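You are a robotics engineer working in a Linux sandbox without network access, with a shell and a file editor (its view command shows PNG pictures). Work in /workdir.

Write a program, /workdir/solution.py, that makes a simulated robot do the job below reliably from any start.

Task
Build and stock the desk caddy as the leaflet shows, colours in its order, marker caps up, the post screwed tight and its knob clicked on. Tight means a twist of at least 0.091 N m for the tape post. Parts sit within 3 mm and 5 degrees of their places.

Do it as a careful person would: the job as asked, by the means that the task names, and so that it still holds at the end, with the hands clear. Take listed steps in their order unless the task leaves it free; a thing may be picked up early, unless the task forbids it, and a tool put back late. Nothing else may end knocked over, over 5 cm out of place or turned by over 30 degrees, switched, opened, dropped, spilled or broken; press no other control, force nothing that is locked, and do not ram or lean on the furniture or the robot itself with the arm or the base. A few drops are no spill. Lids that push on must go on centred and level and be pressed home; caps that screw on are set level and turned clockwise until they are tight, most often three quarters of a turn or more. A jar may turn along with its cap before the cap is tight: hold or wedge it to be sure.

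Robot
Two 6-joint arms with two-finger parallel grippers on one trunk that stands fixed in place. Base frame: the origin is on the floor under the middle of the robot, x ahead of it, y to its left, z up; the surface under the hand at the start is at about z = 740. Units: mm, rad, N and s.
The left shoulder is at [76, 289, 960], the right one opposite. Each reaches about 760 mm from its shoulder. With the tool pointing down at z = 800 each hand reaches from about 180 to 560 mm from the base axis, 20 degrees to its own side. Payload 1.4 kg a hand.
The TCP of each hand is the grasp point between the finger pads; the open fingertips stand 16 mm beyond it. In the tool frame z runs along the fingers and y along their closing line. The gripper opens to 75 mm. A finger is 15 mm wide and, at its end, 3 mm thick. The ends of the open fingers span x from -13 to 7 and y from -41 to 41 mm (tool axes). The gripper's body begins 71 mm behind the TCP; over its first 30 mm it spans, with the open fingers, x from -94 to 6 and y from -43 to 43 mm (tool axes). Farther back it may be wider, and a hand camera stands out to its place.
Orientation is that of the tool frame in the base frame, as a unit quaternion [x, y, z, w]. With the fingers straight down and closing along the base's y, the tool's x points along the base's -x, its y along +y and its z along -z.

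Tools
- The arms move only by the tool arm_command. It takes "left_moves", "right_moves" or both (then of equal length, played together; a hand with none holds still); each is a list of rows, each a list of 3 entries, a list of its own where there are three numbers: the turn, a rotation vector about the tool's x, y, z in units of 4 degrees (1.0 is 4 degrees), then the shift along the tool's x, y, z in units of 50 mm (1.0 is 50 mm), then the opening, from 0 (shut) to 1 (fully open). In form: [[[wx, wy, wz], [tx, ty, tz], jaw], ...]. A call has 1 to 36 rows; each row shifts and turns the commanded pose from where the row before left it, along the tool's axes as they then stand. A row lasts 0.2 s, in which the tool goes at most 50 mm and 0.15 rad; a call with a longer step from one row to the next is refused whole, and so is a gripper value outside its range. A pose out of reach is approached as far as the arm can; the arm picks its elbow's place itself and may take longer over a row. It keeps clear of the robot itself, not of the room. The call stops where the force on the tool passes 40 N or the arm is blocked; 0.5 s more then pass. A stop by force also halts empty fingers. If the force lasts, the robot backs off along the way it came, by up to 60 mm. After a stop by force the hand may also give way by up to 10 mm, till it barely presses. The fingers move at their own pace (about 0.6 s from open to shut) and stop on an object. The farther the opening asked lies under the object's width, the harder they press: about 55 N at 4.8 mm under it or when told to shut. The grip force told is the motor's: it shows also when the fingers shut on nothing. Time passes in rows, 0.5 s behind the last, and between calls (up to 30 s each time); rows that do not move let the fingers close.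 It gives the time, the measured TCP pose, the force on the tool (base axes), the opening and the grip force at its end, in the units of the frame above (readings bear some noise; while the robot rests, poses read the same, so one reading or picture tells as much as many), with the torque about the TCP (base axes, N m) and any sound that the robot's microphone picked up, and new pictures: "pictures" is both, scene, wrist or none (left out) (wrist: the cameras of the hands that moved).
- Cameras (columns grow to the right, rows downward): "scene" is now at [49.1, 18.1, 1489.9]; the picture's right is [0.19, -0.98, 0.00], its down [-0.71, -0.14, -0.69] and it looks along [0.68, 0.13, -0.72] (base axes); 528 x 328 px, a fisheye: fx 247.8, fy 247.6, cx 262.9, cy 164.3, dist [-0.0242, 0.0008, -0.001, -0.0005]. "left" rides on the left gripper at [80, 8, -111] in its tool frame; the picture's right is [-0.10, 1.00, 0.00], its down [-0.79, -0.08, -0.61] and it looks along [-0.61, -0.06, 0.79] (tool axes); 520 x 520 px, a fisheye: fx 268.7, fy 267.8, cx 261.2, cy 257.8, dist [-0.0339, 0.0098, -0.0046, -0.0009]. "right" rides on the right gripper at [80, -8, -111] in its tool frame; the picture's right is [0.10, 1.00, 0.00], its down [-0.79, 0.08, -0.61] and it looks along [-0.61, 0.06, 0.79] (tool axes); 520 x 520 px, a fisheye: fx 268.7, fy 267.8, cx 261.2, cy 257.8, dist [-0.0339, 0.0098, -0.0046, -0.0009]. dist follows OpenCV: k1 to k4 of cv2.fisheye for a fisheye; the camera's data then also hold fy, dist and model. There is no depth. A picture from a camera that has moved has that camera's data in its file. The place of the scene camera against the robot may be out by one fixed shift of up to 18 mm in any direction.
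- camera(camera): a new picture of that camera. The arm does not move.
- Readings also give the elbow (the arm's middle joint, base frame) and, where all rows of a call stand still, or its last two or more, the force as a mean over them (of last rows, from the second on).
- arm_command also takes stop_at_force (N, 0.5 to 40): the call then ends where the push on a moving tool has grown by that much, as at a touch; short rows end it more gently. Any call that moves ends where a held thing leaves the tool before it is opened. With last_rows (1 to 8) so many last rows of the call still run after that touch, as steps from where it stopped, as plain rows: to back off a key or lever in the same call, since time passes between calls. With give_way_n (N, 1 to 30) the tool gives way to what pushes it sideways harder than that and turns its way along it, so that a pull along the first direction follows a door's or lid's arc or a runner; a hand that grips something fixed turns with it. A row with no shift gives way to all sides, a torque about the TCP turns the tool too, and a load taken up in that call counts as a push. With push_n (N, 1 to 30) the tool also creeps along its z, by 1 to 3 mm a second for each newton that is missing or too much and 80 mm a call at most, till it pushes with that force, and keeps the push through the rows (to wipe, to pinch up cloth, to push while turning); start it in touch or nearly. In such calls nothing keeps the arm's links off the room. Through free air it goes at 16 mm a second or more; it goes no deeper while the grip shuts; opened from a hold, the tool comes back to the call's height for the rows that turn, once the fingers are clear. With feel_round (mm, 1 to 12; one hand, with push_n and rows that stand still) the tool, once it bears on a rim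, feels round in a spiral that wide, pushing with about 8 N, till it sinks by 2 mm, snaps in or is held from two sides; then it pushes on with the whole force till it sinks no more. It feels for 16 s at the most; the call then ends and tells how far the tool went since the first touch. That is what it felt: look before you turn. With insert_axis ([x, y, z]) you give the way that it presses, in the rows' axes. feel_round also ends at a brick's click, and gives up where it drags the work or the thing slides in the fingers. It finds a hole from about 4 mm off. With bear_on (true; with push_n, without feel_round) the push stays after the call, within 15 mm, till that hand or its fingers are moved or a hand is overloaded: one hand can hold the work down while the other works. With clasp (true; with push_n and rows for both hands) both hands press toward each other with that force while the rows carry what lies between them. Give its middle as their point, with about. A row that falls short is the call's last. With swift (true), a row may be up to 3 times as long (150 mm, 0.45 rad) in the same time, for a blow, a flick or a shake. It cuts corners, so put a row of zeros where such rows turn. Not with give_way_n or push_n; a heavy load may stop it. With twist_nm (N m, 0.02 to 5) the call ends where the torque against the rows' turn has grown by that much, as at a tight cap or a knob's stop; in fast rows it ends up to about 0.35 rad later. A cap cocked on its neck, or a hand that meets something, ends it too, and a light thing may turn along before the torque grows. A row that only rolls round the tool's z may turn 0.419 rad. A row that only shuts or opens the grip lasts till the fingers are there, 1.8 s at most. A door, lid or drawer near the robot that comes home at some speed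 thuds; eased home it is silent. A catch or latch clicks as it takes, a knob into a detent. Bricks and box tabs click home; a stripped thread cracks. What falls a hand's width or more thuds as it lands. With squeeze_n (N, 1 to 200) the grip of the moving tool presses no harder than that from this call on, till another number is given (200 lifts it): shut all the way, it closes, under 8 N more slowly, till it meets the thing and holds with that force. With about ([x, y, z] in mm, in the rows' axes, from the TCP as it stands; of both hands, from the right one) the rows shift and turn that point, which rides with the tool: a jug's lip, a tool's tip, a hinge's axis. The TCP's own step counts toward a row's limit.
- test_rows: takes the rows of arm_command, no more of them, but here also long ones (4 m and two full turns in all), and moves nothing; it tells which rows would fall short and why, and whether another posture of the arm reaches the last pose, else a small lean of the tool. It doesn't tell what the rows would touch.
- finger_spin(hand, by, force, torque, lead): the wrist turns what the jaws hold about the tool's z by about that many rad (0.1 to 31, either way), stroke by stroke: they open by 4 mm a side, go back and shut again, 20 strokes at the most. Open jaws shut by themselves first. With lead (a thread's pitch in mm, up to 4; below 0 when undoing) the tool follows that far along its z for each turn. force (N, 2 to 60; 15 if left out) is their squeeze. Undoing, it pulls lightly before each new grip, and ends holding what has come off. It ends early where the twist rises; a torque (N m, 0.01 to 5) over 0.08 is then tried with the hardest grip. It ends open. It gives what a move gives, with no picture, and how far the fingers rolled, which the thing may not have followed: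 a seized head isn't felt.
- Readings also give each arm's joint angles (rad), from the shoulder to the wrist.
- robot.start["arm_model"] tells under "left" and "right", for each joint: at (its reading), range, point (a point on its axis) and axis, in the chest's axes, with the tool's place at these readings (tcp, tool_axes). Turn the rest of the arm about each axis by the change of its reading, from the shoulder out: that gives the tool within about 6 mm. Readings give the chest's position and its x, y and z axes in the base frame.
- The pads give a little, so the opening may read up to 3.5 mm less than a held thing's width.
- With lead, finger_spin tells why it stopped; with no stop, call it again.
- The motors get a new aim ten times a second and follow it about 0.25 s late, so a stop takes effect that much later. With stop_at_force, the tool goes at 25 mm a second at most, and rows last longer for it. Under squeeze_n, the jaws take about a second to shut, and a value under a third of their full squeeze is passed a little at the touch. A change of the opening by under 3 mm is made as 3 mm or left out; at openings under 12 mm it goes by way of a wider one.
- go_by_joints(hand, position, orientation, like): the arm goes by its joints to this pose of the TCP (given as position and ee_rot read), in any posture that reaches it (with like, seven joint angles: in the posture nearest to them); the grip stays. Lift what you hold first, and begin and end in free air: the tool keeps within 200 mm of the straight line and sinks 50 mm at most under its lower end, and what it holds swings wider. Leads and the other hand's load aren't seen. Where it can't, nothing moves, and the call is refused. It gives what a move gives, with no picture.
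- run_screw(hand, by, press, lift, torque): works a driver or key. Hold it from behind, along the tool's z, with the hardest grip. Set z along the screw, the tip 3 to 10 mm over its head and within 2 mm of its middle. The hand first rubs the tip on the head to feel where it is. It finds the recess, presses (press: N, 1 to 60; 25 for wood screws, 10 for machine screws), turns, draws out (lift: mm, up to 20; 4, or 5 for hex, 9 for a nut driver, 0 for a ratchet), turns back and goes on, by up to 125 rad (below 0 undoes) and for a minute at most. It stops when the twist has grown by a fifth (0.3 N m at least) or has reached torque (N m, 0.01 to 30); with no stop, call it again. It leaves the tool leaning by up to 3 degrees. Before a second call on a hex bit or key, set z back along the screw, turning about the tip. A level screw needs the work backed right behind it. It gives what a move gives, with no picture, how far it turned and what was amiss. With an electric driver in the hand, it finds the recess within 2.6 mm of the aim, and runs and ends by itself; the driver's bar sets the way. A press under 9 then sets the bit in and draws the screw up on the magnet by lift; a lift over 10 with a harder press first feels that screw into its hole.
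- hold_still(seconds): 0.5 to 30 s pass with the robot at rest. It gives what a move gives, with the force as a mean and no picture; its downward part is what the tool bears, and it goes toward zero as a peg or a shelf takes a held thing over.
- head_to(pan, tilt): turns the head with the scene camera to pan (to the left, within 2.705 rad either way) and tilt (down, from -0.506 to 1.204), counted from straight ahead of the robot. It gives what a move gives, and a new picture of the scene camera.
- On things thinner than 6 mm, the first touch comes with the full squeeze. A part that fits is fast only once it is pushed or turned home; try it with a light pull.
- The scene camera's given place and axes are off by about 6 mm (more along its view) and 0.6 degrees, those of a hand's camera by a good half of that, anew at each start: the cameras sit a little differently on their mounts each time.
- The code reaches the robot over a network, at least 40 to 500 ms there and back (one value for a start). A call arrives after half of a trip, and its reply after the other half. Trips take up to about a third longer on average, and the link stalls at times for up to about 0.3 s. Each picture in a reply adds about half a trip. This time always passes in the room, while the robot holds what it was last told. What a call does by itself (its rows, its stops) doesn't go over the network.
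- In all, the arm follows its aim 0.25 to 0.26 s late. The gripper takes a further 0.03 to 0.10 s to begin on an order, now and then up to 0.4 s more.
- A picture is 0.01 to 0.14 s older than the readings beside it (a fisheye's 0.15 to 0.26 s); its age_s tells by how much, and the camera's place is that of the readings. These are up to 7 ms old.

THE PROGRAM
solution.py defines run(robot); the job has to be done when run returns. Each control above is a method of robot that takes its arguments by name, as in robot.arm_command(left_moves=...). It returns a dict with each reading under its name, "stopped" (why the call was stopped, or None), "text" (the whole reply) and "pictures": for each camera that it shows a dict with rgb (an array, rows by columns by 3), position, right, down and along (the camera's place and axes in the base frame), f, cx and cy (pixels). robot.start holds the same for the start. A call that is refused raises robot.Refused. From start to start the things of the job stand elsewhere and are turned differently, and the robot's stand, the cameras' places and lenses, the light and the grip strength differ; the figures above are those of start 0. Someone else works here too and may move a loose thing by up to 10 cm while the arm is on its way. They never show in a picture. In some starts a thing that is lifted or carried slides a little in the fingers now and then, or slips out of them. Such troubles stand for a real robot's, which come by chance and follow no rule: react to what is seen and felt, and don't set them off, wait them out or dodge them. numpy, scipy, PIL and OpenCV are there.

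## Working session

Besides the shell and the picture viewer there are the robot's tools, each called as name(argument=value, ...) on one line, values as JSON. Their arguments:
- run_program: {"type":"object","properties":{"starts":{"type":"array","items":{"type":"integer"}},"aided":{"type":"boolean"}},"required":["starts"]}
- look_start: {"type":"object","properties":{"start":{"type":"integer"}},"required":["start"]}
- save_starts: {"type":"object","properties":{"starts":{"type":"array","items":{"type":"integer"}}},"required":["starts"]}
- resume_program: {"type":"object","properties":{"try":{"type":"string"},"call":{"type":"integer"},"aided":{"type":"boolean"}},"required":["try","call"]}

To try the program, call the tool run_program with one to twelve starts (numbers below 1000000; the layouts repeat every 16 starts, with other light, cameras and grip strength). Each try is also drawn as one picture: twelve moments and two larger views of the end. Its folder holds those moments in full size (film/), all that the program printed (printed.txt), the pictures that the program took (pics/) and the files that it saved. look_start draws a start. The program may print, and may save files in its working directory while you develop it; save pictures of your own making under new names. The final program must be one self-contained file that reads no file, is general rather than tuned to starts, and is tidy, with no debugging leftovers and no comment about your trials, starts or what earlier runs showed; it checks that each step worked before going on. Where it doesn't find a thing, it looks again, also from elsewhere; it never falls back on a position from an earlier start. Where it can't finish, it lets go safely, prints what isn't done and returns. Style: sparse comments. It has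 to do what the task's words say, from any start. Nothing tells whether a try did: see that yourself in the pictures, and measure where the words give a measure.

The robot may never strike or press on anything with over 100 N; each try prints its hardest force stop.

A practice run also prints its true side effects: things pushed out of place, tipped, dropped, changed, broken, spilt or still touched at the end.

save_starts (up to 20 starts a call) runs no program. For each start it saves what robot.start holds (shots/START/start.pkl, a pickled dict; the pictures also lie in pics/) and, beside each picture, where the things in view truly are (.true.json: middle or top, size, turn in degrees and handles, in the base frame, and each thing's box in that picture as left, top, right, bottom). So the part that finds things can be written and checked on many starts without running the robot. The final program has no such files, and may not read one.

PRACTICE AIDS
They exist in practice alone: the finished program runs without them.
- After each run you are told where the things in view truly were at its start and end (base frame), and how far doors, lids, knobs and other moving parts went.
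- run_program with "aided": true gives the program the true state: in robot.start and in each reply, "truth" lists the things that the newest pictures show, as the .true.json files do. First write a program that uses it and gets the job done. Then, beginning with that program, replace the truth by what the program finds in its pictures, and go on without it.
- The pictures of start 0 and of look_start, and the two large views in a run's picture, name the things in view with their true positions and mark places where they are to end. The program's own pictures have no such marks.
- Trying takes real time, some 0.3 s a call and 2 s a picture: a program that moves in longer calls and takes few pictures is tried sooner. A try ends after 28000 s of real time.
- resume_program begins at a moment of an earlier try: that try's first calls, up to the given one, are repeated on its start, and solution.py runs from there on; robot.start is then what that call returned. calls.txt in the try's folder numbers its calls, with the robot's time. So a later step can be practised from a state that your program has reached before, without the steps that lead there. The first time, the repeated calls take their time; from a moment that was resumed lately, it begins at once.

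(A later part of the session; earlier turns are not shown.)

```bash
cd /workdir/dev/src; cat a_geom.py b_parts.py c_kin.py
```

```text
"""Builds and stocks the desk caddy. Units: mm, rad, N."""
from collections import namedtuple
from functools import cache, cached_property, partial
from itertools import permutations, product

import cv2
import numpy as np
from scipy.linalg import block_diag
from scipy.spatial import ConvexHull, cKDTree
from scipy.spatial.transform import Rotation

# ---------------------------------------------------------------- geometry

X, Y, Z = np.eye(3)
DEG = np.pi / 180


def rot(axis, angle):
    return cv2.Rodrigues(np.asarray(axis, float) * angle)[0]


def rotvec(R):
    return Rotation.from_matrix(R).as_rotvec()


def frame(p=(0, 0, 0), R=None):
    T = np.eye(4)
    T[:3, 3] = p
    if R is not None:
        T[:3, :3] = R
    return T


def flat(x, y, z, yaw=0.0):
    return frame((x, y, z), rot(Z, yaw))


def inverse(T):
    out = np.array(T)
    out[..., :3, :3] = np.swapaxes(T[..., :3, :3], -1, -2)
    out[..., :3, 3:] = -out[..., :3, :3] @ T[..., :3, 3:]
    return out


def apply(T, P):
    """Points moved by one frame, or by each of several."""
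    return np.asarray(P, float) @ np.swapaxes(T[..., :3, :3], -1, -2) + (T[:3, 3] if T.ndim == 2 else T[..., None, :3, 3])


def motion(v):
    """The rigid motion with shift v[:3] and rotation vector v[3:]."""
    return frame(v[:3], rot(v[3:], 1.0))


def twist(T):
    return np.r_[T[:3, 3], rotvec(T[:3, :3])]


def adjoint(T):
    """Turns a small motion in the frame's own axes into one about the origin."""
    R = T[:3, :3]
    return np.block([[R, np.cross(T[:3, 3], R.T).T], [np.zeros((3, 3)), R]])


def shifted(T, d):
    out = np.array(T)
    out[..., :3, 3] += d
    return out


def turned(T, w, about):
    R = rot(w, 1.0)
    return frame(about + R @ (T[:3, 3] - about), R @ T[:3, :3])


def blend(A, B, t):
    w = rotvec(A[:3, :3].T @ B[:3, :3])
    return frame(A[:3, 3] + t * (B[:3, 3] - A[:3, 3]), A[:3, :3] @ rot(w, t))


def yaw_of(T):
    return np.arctan2(T[1, 0], T[0, 0])


def wrap(a, period=2 * np.pi):
    return (a + period / 2) % period - period / 2


def norm(v):
    return np.linalg.norm(v, axis=-1)


def unit(v):
    v = np.asarray(v, float)
    return v / np.maximum(norm(v), 1e-9)[..., None]


def angle_between(a, b):
    return np.arccos(np.clip(unit(a) @ unit(b), -1, 1))


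def corners(lo, hi):
    return np.array(list(product(*zip(lo, hi))), float)


def grid(*axes):
    return np.array(list(product(*axes)), float)


def rectangle(lo, hi):
    return [(lo[0], lo[1]), (hi[0], lo[1]), (hi[0], hi[1]), (lo[0], hi[1])]


def spokes(n):
    a = np.arange(n) * 2 * np.pi / n
    return np.c_[np.cos(a), np.sin(a), 0 * a]


def rod(a, b, radius):
    """Points round the two ends of a cylinder."""
    u = unit(np.cross(np.subtract(b, a), (0.3, 0.5, 0.8)))
    rim = radius * spokes(10)[:, :2] @ [u, unit(np.cross(np.subtract(b, a), u))]
    return np.r_[a + rim, b + rim]


class Solid:
    """A convex body."""

    def __init__(self, points):
        hull = ConvexHull(points)
        self.points = np.asarray(points, float)[hull.vertices]
        self.facets = hull.points[hull.simplices]
        planes = np.unique(hull.equations.round(4), axis=0)
        self.normals, self.offsets = planes[:, :3], planes[:, 3]
        self.centre = (self.points.min(0) + self.points.max(0)) / 2
        self.radius = norm(self.points - self.centre).max()

    def distance(self, P):
        """A lower bound of the distance of points, negative inside."""
        return (P @ self.normals.T + self.offsets).max(-1)

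    def hides(self, eye, P, grow):
        a = self.normals @ eye + self.offsets - grow
        d = (P - eye) @ self.normals.T
        t = -a / np.where(np.abs(d) < 1e-9, 1e-9, d)
        enter = np.where(d < 0, t, 0).max(-1)
        leave = np.where(d >= 0, t, 1).min(-1)
        return enter < np.minimum(leave, 1)

    def skin(self, step):
        """Points all over the surface, about a step apart."""
        P = [self.points]
        for facet in self.facets:
            n = int(norm(facet - np.roll(facet, 1, 0)).max() / step * 2) + 1
            w = np.argwhere(np.add.outer(range(n + 1), range(n + 1)) <= n) / n
            P.append(facet[0] + w @ (facet[1:] - facet[0]))
        P = np.concatenate(P)
        first = np.unique(np.round(P / step), axis=0, return_index=True)[1]
        return P[np.union1d(first, np.arange(len(self.points)))]

    @cached_property
    def coat(self):
        return self.skin(9.0)


class Shape:
    """A part as its sharp edges, its curved faces, spots of its colour and the convex bodies that fill it."""

    def __init__(self):
        self.edges = np.zeros((0, 4, 3))
        self.curved = np.zeros((0, 2, 3))
        self.spots = np.zeros((0, 2, 3))
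        self.solids = []

    def line(self, a, b, n1, n2, step=2.5):
        a, b = np.asarray(a, float), np.asarray(b, float)
        n = max(1, int(norm(b - a) / step))
        rows = np.tile(np.array([a, unit(b - a), n1, n2], float), (n, 1, 1))
        rows[:, 0] += np.outer((np.arange(n) + 0.5) / n, b - a)
        self.edges = np.concatenate([self.edges, rows])
        return self

    def prism(self, outline, lo, hi, axes=(X, Y, Z), hole=False):
        """Edges of a counter-clockwise outline in the first two axes, drawn out along the third."""
        u, v, w = axes
        P = np.array([a * u + b * v for a, b in outline])
        out = [np.cross(unit(b - a), np.cross(u, v)) for a, b in zip(P, np.roll(P, -1, 0))]
        for i, (a, b) in enumerate(zip(P, np.roll(P, -1, 0))):
            self.line(a + hi * w, b + hi * w, w, -out[i] if hole else out[i])
            if not hole:
                self.line(a + lo * w, b + lo * w, -w, out[i])
                if out[i] @ out[i - 1] < 0.8:
                    self.line(a + lo * w, a + hi * w, out[i], out[i - 1])
        return self

    def fill(self, points):
        self.solids.append(Solid(points))
        return self

    def box(self, lo, hi):
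        return self.prism(rectangle(lo, hi), lo[2], hi[2]).fill(corners(lo, hi))

    def circle(self, radius, z, up, x=0.0, hole=False):
        out = spokes(max(12, int(3 * radius)))
        rows = np.stack([radius * out + (x, 0, z), np.cross(Z, out), 0 * out + up * Z, -out if hole else out], 1)
        self.edges = np.concatenate([self.edges, rows])
        return self

    def lathe(self, profile, x=0.0):
        """A convex round body from its rising profile of radius and height."""
        profile, out = np.array(profile, float), spokes(48)
        for a, b in zip(profile, profile[1:]):
            n, (dr, dz) = max(1, int(norm(b - a) / 2.2)), unit(b - a)
            for t in (np.arange(n) + 0.5) / n:
                r, z = a + t * (b - a)
                self.curved = np.concatenate([self.curved, np.stack([r * out + (x, 0, z), dz * out - dr * Z], 1)])
        return self.fill(np.concatenate([r * spokes(16) + (x, 0, z) for r, z in profile]))

    def cylinder(self, radius, lo, hi):
        return self.lathe([(radius, lo), (radius, hi)]).circle(radius, lo, -1).circle(radius, hi, 1)

    def paint(self, P, normals):
        self.spots = np.concatenate([self.spots, np.stack([P, 0 * P + normals], 1)])
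        return self

    def contour(self, eye):
        """Points and directions of the outlines that face an eye."""
        facing = np.einsum("nkj,nj->nk", self.edges[:, 2:], unit(eye - self.edges[:, 0]))
        sharp = self.edges[facing.max(1) > 0.03]
        sight = unit(eye - self.curved[:, 0])
        grazing = np.abs((self.curved[:, 1] * sight).sum(1)) < 0.066
        along = np.cross(self.curved[grazing, 1], sight[grazing])
        return np.r_[sharp[:, 0], self.curved[grazing, 0]], np.r_[sharp[:, 1], along]

    def upper_edges(self, up):
        """Short stretches of the outlines that show from all sides above."""
        sharp = self.edges[(self.edges[:, 2:] @ up).max(1) > 0.6, :2]
        along = np.cross(self.curved[:, 1], up)
        round_ = np.stack([self.curved[:, 0], along], 1)[norm(along) > 0.995]
        return np.cumsum(sharp if len(sharp) > 20 or self.radius > 55 else np.r_[sharp, round_], 1)

    def facing_spots(self, eye):
        return self.spots[(unit(eye - self.spots[:, 0]) * self.spots[:, 1]).sum(1) > 0.25, 0]

    @cached_property
    def points(self):
        return np.concatenate([solid.points for solid in self.solids])

    @cached_property
    def skin(self):
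        return np.concatenate([solid.skin(6.0) for solid in self.solids])

    @cached_property
    def centre(self):
        return (self.points.min(0) + self.points.max(0)) / 2

    @cached_property
    def radius(self):
        return norm(self.points - self.centre).max()

    @cached_property
    def step(self):
        return np.clip(self.radius / 16, 3.5, 10)
# ---------------------------------------------------------------- parts

TABLE = 740.0
BASE_TOP, GROOVE_FLOOR, GROOVE_X, GROOVE_Y, STUD_X = 13.5, 7.5, -37.3, 25.0, 106.5
WALL_TOP, SLOTS = 56.8, (-81.7, -52.6, -23.6, 81.7)
HOLES = (-32.0, 0.0, 32.0)
RACK_FLOOR, LONG_RACK, CROSS_RACK, MARKER_RACK = 4.0, (-21, 21), (-57, -19, 19, 57), (-46, 0, 46)
POST_RADIUS, POST_LENGTH = 12.8, 65.0
ROLL_HEIGHT = 15.0
LEAFLET_SIZE, LEAFLET_LEAN = (427.0, 304.0), 29.5 * DEG
ROLL_COLOURS = ("purple", "orange", "black", "white")
MEMO_COLOURS = ("yellow", "pink")
MARKER_COLOURS = ("red", "blue", "green")
UPRIGHT = (X, Z, -Y)
FULL_OPENING = 75.0
CAMERA_SOLIDS = [Solid(corners((70, -22, -134), (104, 22, -99))), Solid(rod((-15, 0, -116), (85, 0, -116), 12))]


def base_shape():
    shape = Shape().box((-141, -48, 0), (141, 48, BASE_TOP))
    for y in (-GROOVE_Y, GROOVE_Y):
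        shape.prism(rectangle((GROOVE_X - 94.1, y - 3.1), (GROOVE_X + 94.1, y + 3.1)), 0, BASE_TOP, hole=True)
    shape.lathe([(3, BASE_TOP), (3, 23), (0.8, 26)], STUD_X)
    return shape.paint(grid(np.linspace(-132, 132, 12), (-40, -10, 10, 40), [BASE_TOP]), Z)


def long_wall_shape():
    outline, top = [(-93.5, 0), (93.5, 0), (93.5, WALL_TOP)], WALL_TOP
    for x in SLOTS[::-1]:
        outline += [(x + 4.5, top), (x + 3, top - 1.5), (x + 3, 31.6), (x - 3, 31.6), (x - 3, top - 1.5), (x - 4.5, top)]
    shape = Shape().prism(outline + [(-93.5, top)], -2.5, 2.5, UPRIGHT).fill(corners((-93.5, -2.5, 0), (93.5, 2.5, 31.6)))
    for a, b in zip((-96.5,) + SLOTS, SLOTS + (96.5,)):
        shape.fill(corners((a + 3, -2.5, 30), (b - 3, 2.5, top)))
    for side in (-1, 1):
        shape.paint(grid((-88, -67, -38, -8, 15, 40, 67, 88), [2.5 * side], (22, 45)), side * Y)
    return shape.paint(grid((-67, -38, -8, 15, 40, 67), [0], [top]), Z)


def cross_wall_shape():
    arch = [(39 * np.cos(a), 51.4 + 14.4 * np.sin(a)) for a in np.linspace(0, np.pi, 19)]
    outline = [(-39, 0)]
    for x in (-GROOVE_Y, GROOVE_Y):
        outline += [(x - 3.05, 0), (x - 3.05, 26), (x + 3.05, 26), (x + 3.05, 0)]
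    shape = Shape().prism(outline + [(39, 0)] + arch, -2.5, 2.5, UPRIGHT)
    shape.fill([(x, y, z) for x, z in arch[::2] + [(-39, 26), (39, 26)] for y in (-2.5, 2.5)])
    for a, b in ((-39, -28.05), (-21.95, 21.95), (28.05, 39)):
        shape.fill(corners((a, -2.5, 0), (b, 2.5, 28)))
    for side in (-1, 1):
        shape.paint(grid((-30, -10, 10, 30), [2.5 * side], (36, 52)), side * Y)
    return shape.paint(np.array([(x, 0, z) for x, z in arch[5:14:2]]), Z)


def rack_shape(x, y, z, grooves=(), reach=0.0):
    shape = Shape().box((-x, -y, 0), (x, y, z))
    for at in grooves:
        shape.prism(rectangle((-reach, at - 3), (reach, at + 3)), 0, z, hole=True)
    top = np.r_[grid(np.linspace(5 - x, x - 5, 6), (5 - y, y - 5), [z]), grid((5 - x, x - 5), np.linspace(5 - y, y - 5, 5), [z])]
    return shape.paint(top, Z)


def plate_shape():
    shape = Shape().box((-49.5, -27.7, 6.3), (49.5, 27.7, 16)).fill(corners((-46, -20, 0), (46, 20, 7)))
    for x in HOLES:
        shape.circle(7.2, 16, 1, x, hole=True)
    return shape.paint(np.r_[grid((-43, -21, 0, 21, 43), (-21, 21), [16]), grid((-16, 16), [0], [16])], Z)


def post_shape():
    r, h = POST_RADIUS, POST_LENGTH
    shape = Shape().lathe([(r, 0), (r, h - 2), (r - 2, h)]).circle(r, 0, -1).circle(r - 1, h - 0.5, 1).cylinder(4, h, h + 10)
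    for z in (8, 24, 40, 54):
        shape.paint(r * spokes(10) + z * Z, spokes(10))
    return shape


def knob_shape():
    shape = Shape().cylinder(16, 0, 16)
    return shape.paint(9 * spokes(8) + 16 * Z, Z).paint(16 * spokes(8) + 8 * Z, spokes(8))


def roll_shape():
    shape = Shape().cylinder(21, 0, ROLL_HEIGHT).circle(14.4, ROLL_HEIGHT, 1, hole=True)
    return shape.paint(18.8 * spokes(16) + ROLL_HEIGHT * Z, Z).paint(21 * spokes(16) + 7.5 * Z, spokes(16))


def memo_shape():
    shape = Shape().box((-10.35, -20.8, 0), (10.35, 20.8, 77.8)).paint(grid((-5, 5), (-15, 0, 15), [77.8]), Z)
    for side in (-1, 1):
        shape.paint(grid([10.35 * side], (-14, 14), (10, 40, 68)), side * X)
        shape.paint(grid([0], [20.8 * side], (10, 40, 68)), side * Y)
    return shape


def marker_shape():
    shape = Shape().lathe([(5.5, 0), (6.7, 1.5), (6.7, 82)]).lathe([(7, 82), (7, 120), (5.5, 122.5)])
    for z in (60, 92, 102, 112):
        shape.paint(7 * spokes(10) + z * Z, spokes(10))
    return shape


def leaflet_shape():
    (w, h), (across, up, out) = LEAFLET_SIZE, LEAFLET_PLANE[:3, :3].T
    shape = Shape().prism(rectangle((-w / 2, 0), (w / 2, h)), -0.1, 0, (across, up, out))
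    shape.fill(apply(LEAFLET_PLANE, corners((-w / 2, 0, -3), (w / 2, h, 0))))
    return shape.paint(apply(LEAFLET_PLANE, grid(np.linspace(5 - w / 2, w / 2 - 5, 9), np.linspace(5, h - 5, 6), [0])), out)


def finger_shape(side):
    """One finger of the shut hand, in the tool's axes."""
    inner, outer = [(5, 0, 16), (5, 0, -2), (5, 3.8, -53)], [(5, 2.4, 16), (5, 8.2, -6), (5, 24.2, -48)]
    back = [(-3, 0, 16), (-13, 0, 4), (-34, 1.6, -24)]
    inner, outer, back = (np.array(P, float) * (1, side, 1) for P in (inner, outer, back))
    shape = Shape()
    for P, normal in ((outer, side * Y), (back, -side * Y), (inner, -side * Y)):
        for a, b in zip(P, P[1:]):
            shape.line(a, b, normal, normal if P is back else X)
    shape.line(inner[0], outer[0], X, X, 1.0)
    shape.fill(np.r_[inner[:2], outer[:2], back[:2], np.array([(-3, 2.4, 16), (-20, 0, -6), (-20, 6, -6)]) * (1, side, 1)])
    root = [(5, 0, -2), (5, 8.2, -6), (-20, 0, -6), (-20, 6, -6), (5, 4, -60), (5, 25.5, -60), (5, 24.2, -48), (-62, 4, -60),
            (-62, 25.5, -60), (-56, 4, -50), (-56, 12, -50)]
    shape.fill(np.array(root) * (1, side, 1))
    return shape.fill(corners((-96, 3 * side, -72), (5, 26 * side, -55)))


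def palm_shape():
    shape = Shape().fill(corners((-96, -44, -84), (7, 44, -61))).fill(rod((-44, 0, -80), (-44, 0, -200), 32))
    shape.solids += CAMERA_SOLIDS
    return shape.fill(corners((-96, -18, -104), (-70, 18, -80)))


LEAFLET_PLANE = frame(R=rot(Y, LEAFLET_LEAN) @ np.array([-Y, Z, -X]).T)
SHAPES = {
    "base": base_shape(), "long wall": long_wall_shape(), "cross wall": cross_wall_shape(), "plate": plate_shape(),
    "post": post_shape(), "knob": knob_shape(), "roll": roll_shape(), "memo": memo_shape(), "marker": marker_shape(),
    "long rack": rack_shape(103, 38, 15.3, LONG_RACK, 94), "cross rack": rack_shape(48.2, 74.2, 15, CROSS_RACK, 39.5),
    "marker rack": rack_shape(69.5, 21.8, 34.3),
    "leaflet": leaflet_shape(), "left finger": finger_shape(-1), "right finger": finger_shape(1), "palm": palm_shape(),
}


def resting(kind, up, period):
    """The pose of a part that rests on the table at the origin with one of its axes up, and the turns to try."""
    shape = SHAPES[kind]
    R = np.eye(3) if up[2] > 0.5 else rot(X, np.pi) if up[2] < -0.5 else rot(np.cross(up, Z), np.pi / 2)
    place = -R @ shape.centre * (1, 1, 0) + (TABLE - (shape.points @ R[2]).min()) * Z
    return frame(place, R), np.arange(0, period + 1e-6, (6 if shape.radius > 80 else 12) * DEG)


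USUAL_RESTS = {
    "leaflet": [(frame((0, 0, TABLE)), np.arange(-30, 31, 5) * DEG)], "base": [resting("base", Z, 2 * np.pi)],
    "post": [resting("post", X, 2 * np.pi), resting("post", Z, 0)], "knob": [resting("knob", Z, 0)], "roll": [resting("roll", Z, 0)],
    **{kind: [resting(kind, Z, np.pi)] for kind in ("long rack", "cross rack", "marker rack", "plate", "memo")},
}
# ---------------------------------------------------------------- arm geometry

DOWN = np.diag([-1.0, 1.0, -1.0])
JOINT_LOW = np.array([-2.583, -1.536, 0.035, -1.536, 0.035, -2.059])
JOINT_HIGH = np.array([3.019, 2.059, 3.054, 1.536, 3.107, 2.059])
UPPER_ARM, FOREARM, WRIST_LINK, HAND = 264.0, np.array([-60.0, 0, 245]), 74.0, np.array([44.0, 0, 166.3])
FULL_STRETCH = UPPER_ARM + norm(FOREARM)


def spin(axis, angles):
    """Rotations about a base axis (0, 1 or 2), for any number of angles."""
    R = np.zeros(np.shape(angles) + (3, 3))
    i, j = (axis + 1) % 3, (axis + 2) % 3
    R[..., axis, axis] = 1
    R[..., i, i] = R[..., j, j] = np.cos(angles)
    R[..., j, i] = np.sin(angles)
    R[..., i, j] = -R[..., j, i]
    return R


def shoulder(side):
    return np.array([60.0, 300.0 * side, 960.0])


def linkage(side, q):
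    """The tool's pose, and a point and the direction of each joint's axis; side is 1 on the left, -1 on the right."""
    R1 = spin(2, -side * q[..., 0])
    R2 = R1 @ spin(1, q[..., 1])
    R3 = R2 @ spin(1, q[..., 2])
    R4 = R3 @ spin(1, q[..., 3])
    R5 = R4 @ spin(0, -side * q[..., 4])
    R = R5 @ spin(1, q[..., 5]) @ spin(0, side * np.pi / 2)
    steps = [0 * R1[..., 0] + shoulder(side), 20 * R1[..., 0], UPPER_ARM * R2[..., 2], R3 @ FOREARM, WRIST_LINK * R4[..., 2]]
    points = np.cumsum(np.stack(steps + [0 * steps[0]], -2), -2)
    axes = np.stack([-side * R1[..., 2], R1[..., 1], R1[..., 1], R1[..., 1], -side * R4[..., 0], R5[..., 1]], -2)
    T = np.zeros(R.shape[:-2] + (4, 4))
    T[..., :3, :3], T[..., :3, 3], T[..., 3, 3] = R, points[..., 5, :] + R @ HAND, 1
    return T, points, axes


def joints_for(side, T):
    """The joint angles for a pose of the tool, and how much farther the arm could stretch."""
    R = T[..., :3, :3]
    x, y, z = np.moveaxis(T[..., :3, 3] - R @ HAND - shoulder(side), -1, 0)
    heading = np.arctan2(y, x)
    M = spin(2, -heading) @ R
    pitch = np.arctan2(M[..., 0, 2], M[..., 2, 2]) % (2 * np.pi)
    q5 = np.arccos(np.clip(-side * M[..., 1, 2], -1, 1))
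    N = spin(0, side * q5) @ spin(1, -pitch) @ M @ spin(0, -side * np.pi / 2)
    out, up = np.hypot(x, y) - 20 - WRIST_LINK * np.sin(pitch), z - WRIST_LINK * np.cos(pitch)
    span, fore = np.hypot(out, up), norm(FOREARM)
    bend = np.arccos(np.clip((span ** 2 - UPPER_ARM ** 2 - fore ** 2) / (2 * UPPER_ARM * fore), -1, 1))
    q2 = np.arctan2(out, up) - np.arctan2(fore * np.sin(bend), UPPER_ARM + fore * np.cos(bend))
    q3 = bend + np.arctan2(-FOREARM[0], FOREARM[2])
    q = np.stack([-side * heading, q2, q3, pitch - q2 - q3, q5, np.arctan2(N[..., 0, 2], N[..., 0, 0])], -1)
    return q, FULL_STRETCH - span


def joint_loads(side, q):
    """Rough torques of the arm's own weight, in N m."""
    T, P, axes = linkage(side, q)
    centres = [(P[..., 1, :] + P[..., 2, :]) / 2, (P[..., 2, :] + P[..., 3, :]) / 2, (P[..., 3, :] + P[..., 4, :]) / 2,
               P[..., 4, :], P[..., 4, :] + T[..., :3, :3] @ (5, 0, 70)]
    levers = axes[..., 1:2] * X - axes[..., :1] * Y
    return sum(0.00981 * mass * ((centre[..., None, :] - P) * levers).sum(-1) * (np.arange(6) < i + 2)
               for i, (centre, mass) in enumerate(zip(centres, (1.3, 1.0, 0.45, 0.4, 0.7))))
```

```bash
cd /workdir/dev/src; cat d_picture.py e_world.py
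```

```text
# ---------------------------------------------------------------- pictures

# Each colour from its palest to its deepest tint, as log(red / green) and log(blue / green), and its log brightness.
COLOURS = {
    "table": ((0.12, -0.10), (0.30, -0.32), (4.2, 5.1)), "wood": ((0.04, -0.22), (0.22, -0.44), (5.1, 5.6)),
    "grey": ((-0.05, 0.04), (0.02, -0.04), (4.4, 5.5)), "cream": ((0.0, 0.0), (0.06, -0.12), (4.5, 5.6)),
    "white": ((-0.03, 0.02), (0.04, -0.07), (5.15, 5.6)), "black": ((0.0, 0.0), (0.12, -0.12), (2.0, 4.2)),
    "teal": ((-0.16, -0.04), (-0.55, -0.12), (3.8, 5.6)), "blue": ((-0.18, 0.14), (-0.6, 0.5), (3.8, 5.5)),
    "green": ((-0.18, -0.38), (-0.45, -0.9), (3.8, 5.5)), "red": ((0.55, -0.1), (1.25, -0.1), (4.0, 5.5)),
    "purple": ((0.1, 0.14), (0.33, 0.5), (4.0, 5.6)), "orange": ((0.17, -0.38), (0.7, -1.15), (4.3, 5.6)),
    "yellow": ((0.02, -0.5), (0.25, -1.5), (4.2, 5.6)), "pink": ((0.2, 0.12), (0.6, 0.03), (4.3, 5.6)),
}


@cache
def colour_chances(colour):
    """How likely each entry of a table of all pixel values is to show a colour, or one of several."""
    if isinstance(colour, tuple):
        return np.max([colour_chances(c) for c in colour], 0)
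    levels = np.log(((np.arange(40) + 0.5) / 2.5) ** 2 + 8)
    r, g, b = (a.ravel() for a in np.meshgrid(levels, levels, levels, indexing="ij"))
    tint, light = np.c_[r - g, b - g], np.max([r, g, b], 0)

    def chance(pale, deep, lights):
        way = np.subtract(deep, pale)
        nearest = pale + np.clip((tint - pale) @ way / (way @ way), 0, 1)[:, None] * way
        off = norm(tint - nearest) / (0.04 + 0.07 * norm(nearest))
        return np.exp(-0.5 * (off ** 2 + ((light - np.clip(light, *lights)) / 0.16) ** 2))
    own = chance(*COLOURS[colour])
    return (own / (own + 0.05 + chance(*COLOURS["table"]))).astype(np.float32)


class Picture:
    """One fisheye picture; its camera is a body whose pose is being estimated."""

    def __init__(self, data, camera):
        self.camera, self.rgb = camera, np.asarray(data["rgb"])
        self.focus = np.array([data["f"], data.get("fy", data["f"])])
        self.middle = np.array([data["cx"], data["cy"]])
        self.distortion = np.array(data.get("dist", np.zeros(4)), float)
        self.smooth = cv2.GaussianBlur(self.rgb.astype(np.float32), (0, 0), 0.6)
        self.size, self.arms = np.array(self.rgb.shape[1::-1]), []
        self.aim()

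    def aim(self, pose=None):
        self.pose = self.camera.pose() if pose is None else pose
        self.eye = self.pose[:3, 3]

    def stretch(self, angle):
        t = np.minimum(angle * angle, 1.7)
        k = self.distortion
        return 1 + t * (k[0] + t * (k[1] + t * (k[2] + t * k[3])))

    def project(self, P):
        Q = (P - self.eye) @ self.pose[:3, :3]
        r = np.maximum(np.hypot(Q[..., 0], Q[..., 1]), 1e-9)
        angle = np.arctan2(r, Q[..., 2])
        return Q[..., :2] * (angle * self.stretch(angle) / r)[..., None] * self.focus + self.middle

    def rays(self, uv):
        m = (uv - self.middle) / self.focus
        angle = norm(m)
        for _ in range(6):
            angle = norm(m) / self.stretch(angle)
        return np.concatenate([unit(m) * np.sin(angle)[..., None], np.cos(angle)[..., None]], -1) @ self.pose[:3, :3].T

    def flow(self, P):
        """Pixels of points, and how they shift with a small motion of the points about the origin."""
        uv = self.project(P)
        G = np.stack([self.project(P + 0.01 * e) - uv for e in (X, Y, Z)], -1) / 0.01
        return uv, np.concatenate([G, np.cross(P[:, None], G)], -1)

    def covers(self, uv):
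        return np.all((uv > 4) & (uv < self.size - 5), -1) & (norm(uv - self.middle) < 262)

    def index(self, uv):
        u, v = np.moveaxis(np.clip(uv + 0.5, 0, self.size - 1).astype(np.int32), -1, 0)
        return v, u

    @cached_property
    def ridges(self):
        """For eight directions, how well each pixel looks like an edge across that direction."""
        image = cv2.GaussianBlur(np.log(self.smooth + 20), (0, 0), 0.9)
        gx, gy = cv2.Sobel(image, -1, 1, 0, scale=1 / 8), cv2.Sobel(image, -1, 0, 1, scale=1 / 8)
        xx, xy, yy = (cv2.transform(a * b, np.ones((1, 3))) for a, b in ((gx, gx), (gx, gy), (gy, gy)))
        strength = [np.minimum(np.sqrt(np.abs(c * c * xx + 2 * c * s * xy + s * s * yy)) / 0.14, 1)
                    for c, s, _ in spokes(16)[:8].astype(np.float32)]
        return np.array([cv2.GaussianBlur(strength[i] - strength[i - 4], (0, 0), 0.9) for i in range(8)])

    @cached_property
    def palette(self):
        """Each pixel's place in the table of all pixel values."""
        r, g, b = np.moveaxis(np.minimum(np.sqrt(self.smooth) * 2.5, 39).astype(np.int32), -1, 0)
        return (r * 40 + g) * 40 + b

    def likeness(self, colour, uv):
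        return colour_chances(colour)[self.palette[self.index(uv)]]

    def colour_at(self, uv):
        return self.smooth[self.index(uv)]

    def ridge_at(self, uv, normals):
        sector = np.round(np.arctan2(normals[..., 1], normals[..., 0]) * 8 / np.pi).astype(int) % 8
        return self.ridges[(sector,) + self.index(uv)]

    def edges_near(self, uv, normals, reach):
        """For each point the offset of the best edge along its normal, and a weight."""
        steps = np.arange(-np.ceil(reach.max()) - 1, np.ceil(reach.max()) + 1.01, 0.5)
        across = 0
        for aside in (-1, 0, 1):
            at = (uv[:, None] + steps[:, None] * normals[:, None] + aside * (normals[:, None, ::-1] * (1, -1))).astype(np.float32)
            across = across + cv2.remap(self.smooth, at[..., 0], at[..., 1], cv2.INTER_LINEAR, borderMode=cv2.BORDER_REPLICATE) / 3
        slope = norm(across[:, 2:] - across[:, :-2])
        contrast = slope[:, 1:-1] / (across[:, 2:-2].mean(-1) + 25)
        peak = (slope[:, 1:-1] >= slope[:, :-2]) & (slope[:, 1:-1] > slope[:, 2:]) & (np.abs(steps[2:-2]) <= reach[:, None])
        merit = peak * np.minimum(contrast, 0.25) * np.exp(-0.5 * (steps[2:-2] / (0.6 * reach[:, None])) ** 2)
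        i, j = np.arange(len(uv)), merit.argmax(1)
        a, b, c = slope[i, j], slope[i, j + 1], slope[i, j + 2]
        weight = np.clip((contrast[i, j] - 0.03) / 0.1, 0, 1) * peak[i, j]
        return (steps[j + 2] + 0.25 * (a - c) / np.minimum(a - 2 * b + c, -1e-6)) * (weight > 0), weight
# ---------------------------------------------------------------- the estimate of all poses


def loose(xy, z, tilt, yaw):
    """The spread of a pose, in mm and degrees."""
    return np.array([xy, xy, z, tilt * DEG, tilt * DEG, yaw * DEG])


Match = namedtuple("Match", "edges colour share count fits")


class Body:
    """Something with a pose relative to its parent (the room, if there is none)."""

    def __init__(self, world, kind, colour=None, parent=None, local=None, spread=None):
        self.world, self.kind, self.colour = world, kind, colour
        self.parent, self.local = parent, np.eye(4) if local is None else local
        self.at = None if spread is None else world.enrol(self, spread)
        self.known, self.misses, self.match = local is not None, 0, None

    def __str__(self):
        return f"{self.colour} {self.kind}" if self.kind in ("roll", "memo", "marker") else self.kind

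    @property
    def shape(self):
        return SHAPES[self.kind]

    def pose(self):
        return self.local if self.parent is None else self.parent.pose() @ self.local

    def centre(self):
        return apply(self.pose(), self.shape.centre)

    def jacobian(self):
        """How the body moves about the origin with each figure of the estimate."""
        J = np.zeros((6, len(self.world.covariance))) if self.parent is None else self.parent.jacobian()
        if self.at is not None:
            J[:, self.at] += adjoint(frame(self.pose()[:3, 3], None if self.parent is None else self.parent.pose()[:3, :3]))
        return J

    def nudge(self, d):
        self.local = frame(self.local[:3, 3] + d[:3], rot(d[3:], 1.0) @ self.local[:3, :3])

    def put(self, parent, local, spread):
        self.parent, self.local, self.known, self.misses = parent, local, True, 0
        self.world.forget(self.at, 0.0, spread)

    def loosen(self, spread):
        self.world.forget(self.at, 1.0, spread)

    def root(self):
        return self.parent.root() if isinstance(self.parent, Body) else self

    def family(self):
        return [self] + [b for child in self.world.things if child.parent is self for b in child.family()]


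class Outline:
    """The edges and colour spots of a body that one picture should show."""

    def __init__(self, body, picture, pose=None):
        self.body, pose = body, body.pose() if pose is None else pose
        eye = apply(inverse(pose), picture.eye)
        points, directions = body.shape.contour(eye)
        stride = max(1, int(norm(eye - body.shape.centre) / 300))
        self.points, self.directions, self.spots = points[::stride], directions[::stride], body.shape.facing_spots(eye)

    def measure(self, picture, pose=None):
        pose = self.body.pose() if pose is None else pose
        W = apply(pose, self.points)
        self.uv, self.flow = picture.flow(W)
        along = picture.project(W + 0.5 * self.directions @ pose[:3, :3].T) - self.uv
        self.normals = unit(along)[:, ::-1] * (-1, 1)
        self.length = np.minimum(2.5 * norm(along), 1)
        self.rows = np.einsum("ni,nij->nj", self.normals, self.flow)
        self.spot_uv, self.spot_flow = picture.flow(apply(pose, self.spots))
        return self

    def judge(self, picture):
        self.measure(picture)
        offsets, weights = picture.edges_near(self.uv, self.normals, np.full(len(self.uv), 2.0))
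        edges = np.average((np.abs(offsets) < 0.9) & (weights > 0.25), weights=self.length + 1e-6)
        colour = picture.likeness(self.body.colour, self.spot_uv).mean() if len(self.spots) >= 3 else 0.5
        return Match(edges, colour, self.share, len(self.points), edges + 0.25 * colour > 0.48)


def climb(picture, outlines, covariance, rng):
    """The small motion, within a spread, that lays outlines best on the picture; and how well edges and colours agree."""
    values, vectors = np.linalg.eigh(covariance)
    root = vectors * np.sqrt(np.maximum(values, 0))
    uv, flow, normals = (np.concatenate([getattr(o, name) for o in outlines]) for name in ("uv", "flow", "normals"))
    some = rng.permutation(len(uv))[:260]
    uv, flow, normals = uv[some], flow[some] @ root, normals[some]
    spots = [(o.body.colour, o.spot_uv, o.spot_flow @ root) for o in outlines if len(o.spots)]
    count = sum(len(s[1]) for s in spots) + 1e-9

    def evidence(z):
        edges = picture.ridge_at(uv + (z @ flow.reshape(-1, 6).T).reshape(len(z), -1, 2), normals)
        colour = sum(picture.likeness(c, p + (z @ f.reshape(-1, 6).T).reshape(len(z), -1, 2)).sum(1) for c, p, f in spots)
        return edges.mean(1), np.zeros(len(z)) + colour / count

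    def merit(z):
        return np.dot((1, 0.4), evidence(z)) - 0.003 * (z * z).sum(1)

    gains, axes = np.linalg.eigh(np.einsum("nij,nik->jk", flow, flow) / len(flow))
    pixels = np.sqrt(np.maximum(gains, 1e-9))
    z = 1.3 * rng.normal(size=(int(np.clip(30 * np.prod(1 + pixels / 2), 100, 6000)), 6))
    z[0] = 0
    z = z[np.argsort(-merit(z))[:4 + len(z) // 250]]
    for step in np.geomspace(2.5, 0.35, 14):
        tries = z[:, None] + (rng.normal(size=(len(z), 14, 6)) * np.minimum(step / pixels, 0.5) * 0.7) @ axes.T
        tries[:, 0] = z
        merits = merit(tries.reshape(-1, 6)).reshape(len(z), -1)
        z = tries[np.arange(len(z)), merits.argmax(1)]
    z = z[merits.max(1).argmax()]
    return (root @ z, *np.ravel(evidence(z[None])))


class World:
    """A Kalman filter over the errors of the arms and cameras and the poses of all things, fed by edges."""

    def __init__(self):
        self.covariance, self.members = np.zeros((0, 0)), []
        self.things, self.arms = [], []
        self.rng = np.random.default_rng(0)

    def enrol(self, member, spread):
        at = slice(len(self.covariance), len(self.covariance) + len(spread))
        self.covariance = block_diag(self.covariance, np.diag(np.square(spread)))
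        self.members.append(member)
        return at

    def forget(self, at, kept, spread):
        self.covariance[at] *= np.reshape(kept, (-1, 1))
        self.covariance[:, at] *= kept
        self.covariance[at, at] += np.diag(np.square(spread))

    def shift(self, change):
        for member in self.members:
            member.nudge(change[member.at])

    def add(self, kind, colour, parent=None, local=None, spread=loose(1, 1, 1, 1)):
        self.things.append(Body(self, kind, colour, parent, local, spread))
        return self.things[-1]

    def present(self):
        return [thing for thing in self.things if thing.known and thing.root().known]

    def blockers(self, picture, without=()):
        """All convex bodies that can hide something: their owner, the body, its pose and a margin."""
        out = [(thing, solid, pose, 0.4) for thing in self.present() if thing not in without
               for pose in [thing.pose()] for solid in thing.shape.solids]
        return out + picture.arms

    def visible(self, picture, W, owners, blockers):
        seen = picture.covers(picture.project(W))
        sight, distance = unit(W - picture.eye), norm(W - picture.eye)
        for owner, solid, pose, grow in blockers:
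            to = apply(pose, solid.centre) - picture.eye
            reach = solid.radius + 2 * grow
            cone = np.sqrt(to @ to - reach ** 2) if to @ to > reach ** 2 else -np.inf
            near = np.flatnonzero(seen & (sight @ to > cone) & (distance > norm(to) - reach))
            if len(near):
                back = inverse(pose)
                margin = np.where(owners[near] == id(owner), -0.3, grow)[:, None]
                seen[near] &= ~solid.hides(apply(back, picture.eye), apply(back, W[near]), margin)
        return seen

    def outlines(self, picture, bodies, blockers=None):
        """What should be seen of some bodies."""
        outlines = [Outline(body, picture) for body in bodies]
        if not outlines:
            return []
        sets = [apply(o.body.pose(), np.r_[o.points, o.spots]) for o in outlines]
        owners = np.concatenate([np.full(len(P), id(o.body)) for P, o in zip(sets, outlines)])
        seen = self.visible(picture, np.concatenate(sets), owners, self.blockers(picture) if blockers is None else blockers)
        for o, keep in zip(outlines, np.split(seen, np.cumsum([len(P) for P in sets]))):
            n = len(o.points)
            o.share = keep[:n].sum() / max(n, 1)
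            o.points, o.directions, o.spots = o.points[keep[:n]], o.directions[keep[:n]], o.spots[keep[n:]]
        return [o.measure(picture) for o in outlines if len(o.points) >= 6]

    def relative(self, picture, outlines):
        camera = picture.camera.jacobian()
        return np.concatenate([o.body.jacobian() - camera for o in outlines])

    def blur(self, outlines, reference):
        """How many pixels each outline may be off against a camera or another body."""
        J = reference.jacobian()
        S = [o.body.jacobian() - J for o in outlines]
        return np.array([np.sqrt(abs(np.mean(((o.rows @ (s @ self.covariance @ s.T)) * o.rows).sum(1)))) for o, s in zip(outlines, S)])

    def rough_fit(self, picture, outlines):
        """Lays outlines on the picture as one rigid group with the first; returns the change of the estimate."""
        S = self.relative(picture, outlines[:1])
        spread = S @ self.covariance @ S.T
        move = climb(picture, outlines, spread, self.rng)[0]
        change = self.covariance @ S.T @ np.linalg.lstsq(spread, move, rcond=1e-14)[0]
        self.shift(change)
        picture.aim()
        return change

    def fine_fit(self, picture, outlines, change, reaches):
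        """Fits outlines to their nearest edges; returns the change of the estimate and its new covariance."""
        S = self.relative(picture, outlines)
        cross = self.covariance @ S.T
        about = [adjoint(frame(apply(o.body.pose(), o.points.mean(0)))) * np.r_[[1] * 3, [0.5 / o.body.shape.radius] * 3]
                 * norm(o.body.centre() - picture.eye) / 2000 for o in outlines]
        slack = block_diag(*[a @ a.T for a in about])
        total = S @ cross + slack
        splits = np.cumsum([len(o.points) for o in outlines])[:-1]
        for reach in reaches:
            uv, normals = np.concatenate([o.measure(picture).uv for o in outlines]), np.concatenate([o.normals for o in outlines])
            found = picture.edges_near(uv, normals, np.full(len(uv), reach))
            offsets, weights = (np.split(a, splits) for a in found)
            step = np.zeros((len(outlines), 6))
            for _ in range(3):
                A, b = [], []
                for o, d, w, s in zip(outlines, offsets, weights, step):
                    w = 3.0 * w * o.length / (1 + ((d - o.rows @ s) / (0.3 * reach)) ** 2) ** 2
                    A.append(o.rows.T @ (o.rows * w[:, None]))
                    b.append(o.rows.T @ (w * d))
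                A = block_diag(*A)
                gain = np.linalg.inv(np.eye(len(A)) + A @ total)
                pull = gain @ (np.concatenate(b) + A @ S @ change)
                step = (total @ pull - S @ change).reshape(-1, 6)
            self.shift(cross @ pull - change)
            change = cross @ pull
            picture.aim()
        covariance = self.covariance - cross @ gain @ A @ cross.T
        return change, (covariance + covariance.T) / 2

    def fit(self, picture, outlines, rough):
        """Takes in what a picture tells of those outlines that it bears out."""
        bodies, change = [o.body for o in outlines], np.zeros(len(self.covariance))
        if rough:
            change = self.rough_fit(picture, outlines)
            outlines = self.outlines(picture, bodies)
        good, reaches = outlines, (3.5, 2.5, 2, 2)
        while good:
            change, covariance = self.fine_fit(picture, good, change, reaches)
            for o in outlines:
                o.body.match = o.judge(picture)
            kept = [o for o in good if o.body.match.fits]
            if len(kept) == len(good):
                self.covariance = covariance
                return
            good, reaches = kept, (2.5, 2)
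        self.shift(-change)
        picture.aim()

    def look(self, picture):
        """Updates the estimate from a picture; each thing's match then tells how well it was seen there."""
        fingers = [finger for arm in self.arms if arm.camera is picture.camera and arm.width > 60 for finger in arm.fingers]
        for body in self.things + fingers:
            body.match = None
        picture.arms = [entry for arm in self.arms for entry in arm.blockers(picture)]
        waiting = self.present() + fingers
        outlines = self.outlines(picture, waiting)
        while outlines:
            blur = self.blur(outlines, picture.camera)
            first = np.argmax([np.sqrt(len(o.points)) / max(b, 1) for o, b in zip(outlines, blur)])
            outlines.insert(0, outlines.pop(first))
            carrier = outlines[0].body.root().parent
            close = self.blur(outlines, outlines[0].body) < (2.5 if blur[first] > 1.2 else 1.2)
            group = [o for o, near in zip(outlines, close) if near and o.body.root().parent is carrier]
            self.fit(picture, group, blur[first] > 1.2)
            waiting = [o.body for o in outlines if o not in group]
            outlines = self.outlines(picture, waiting)
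```

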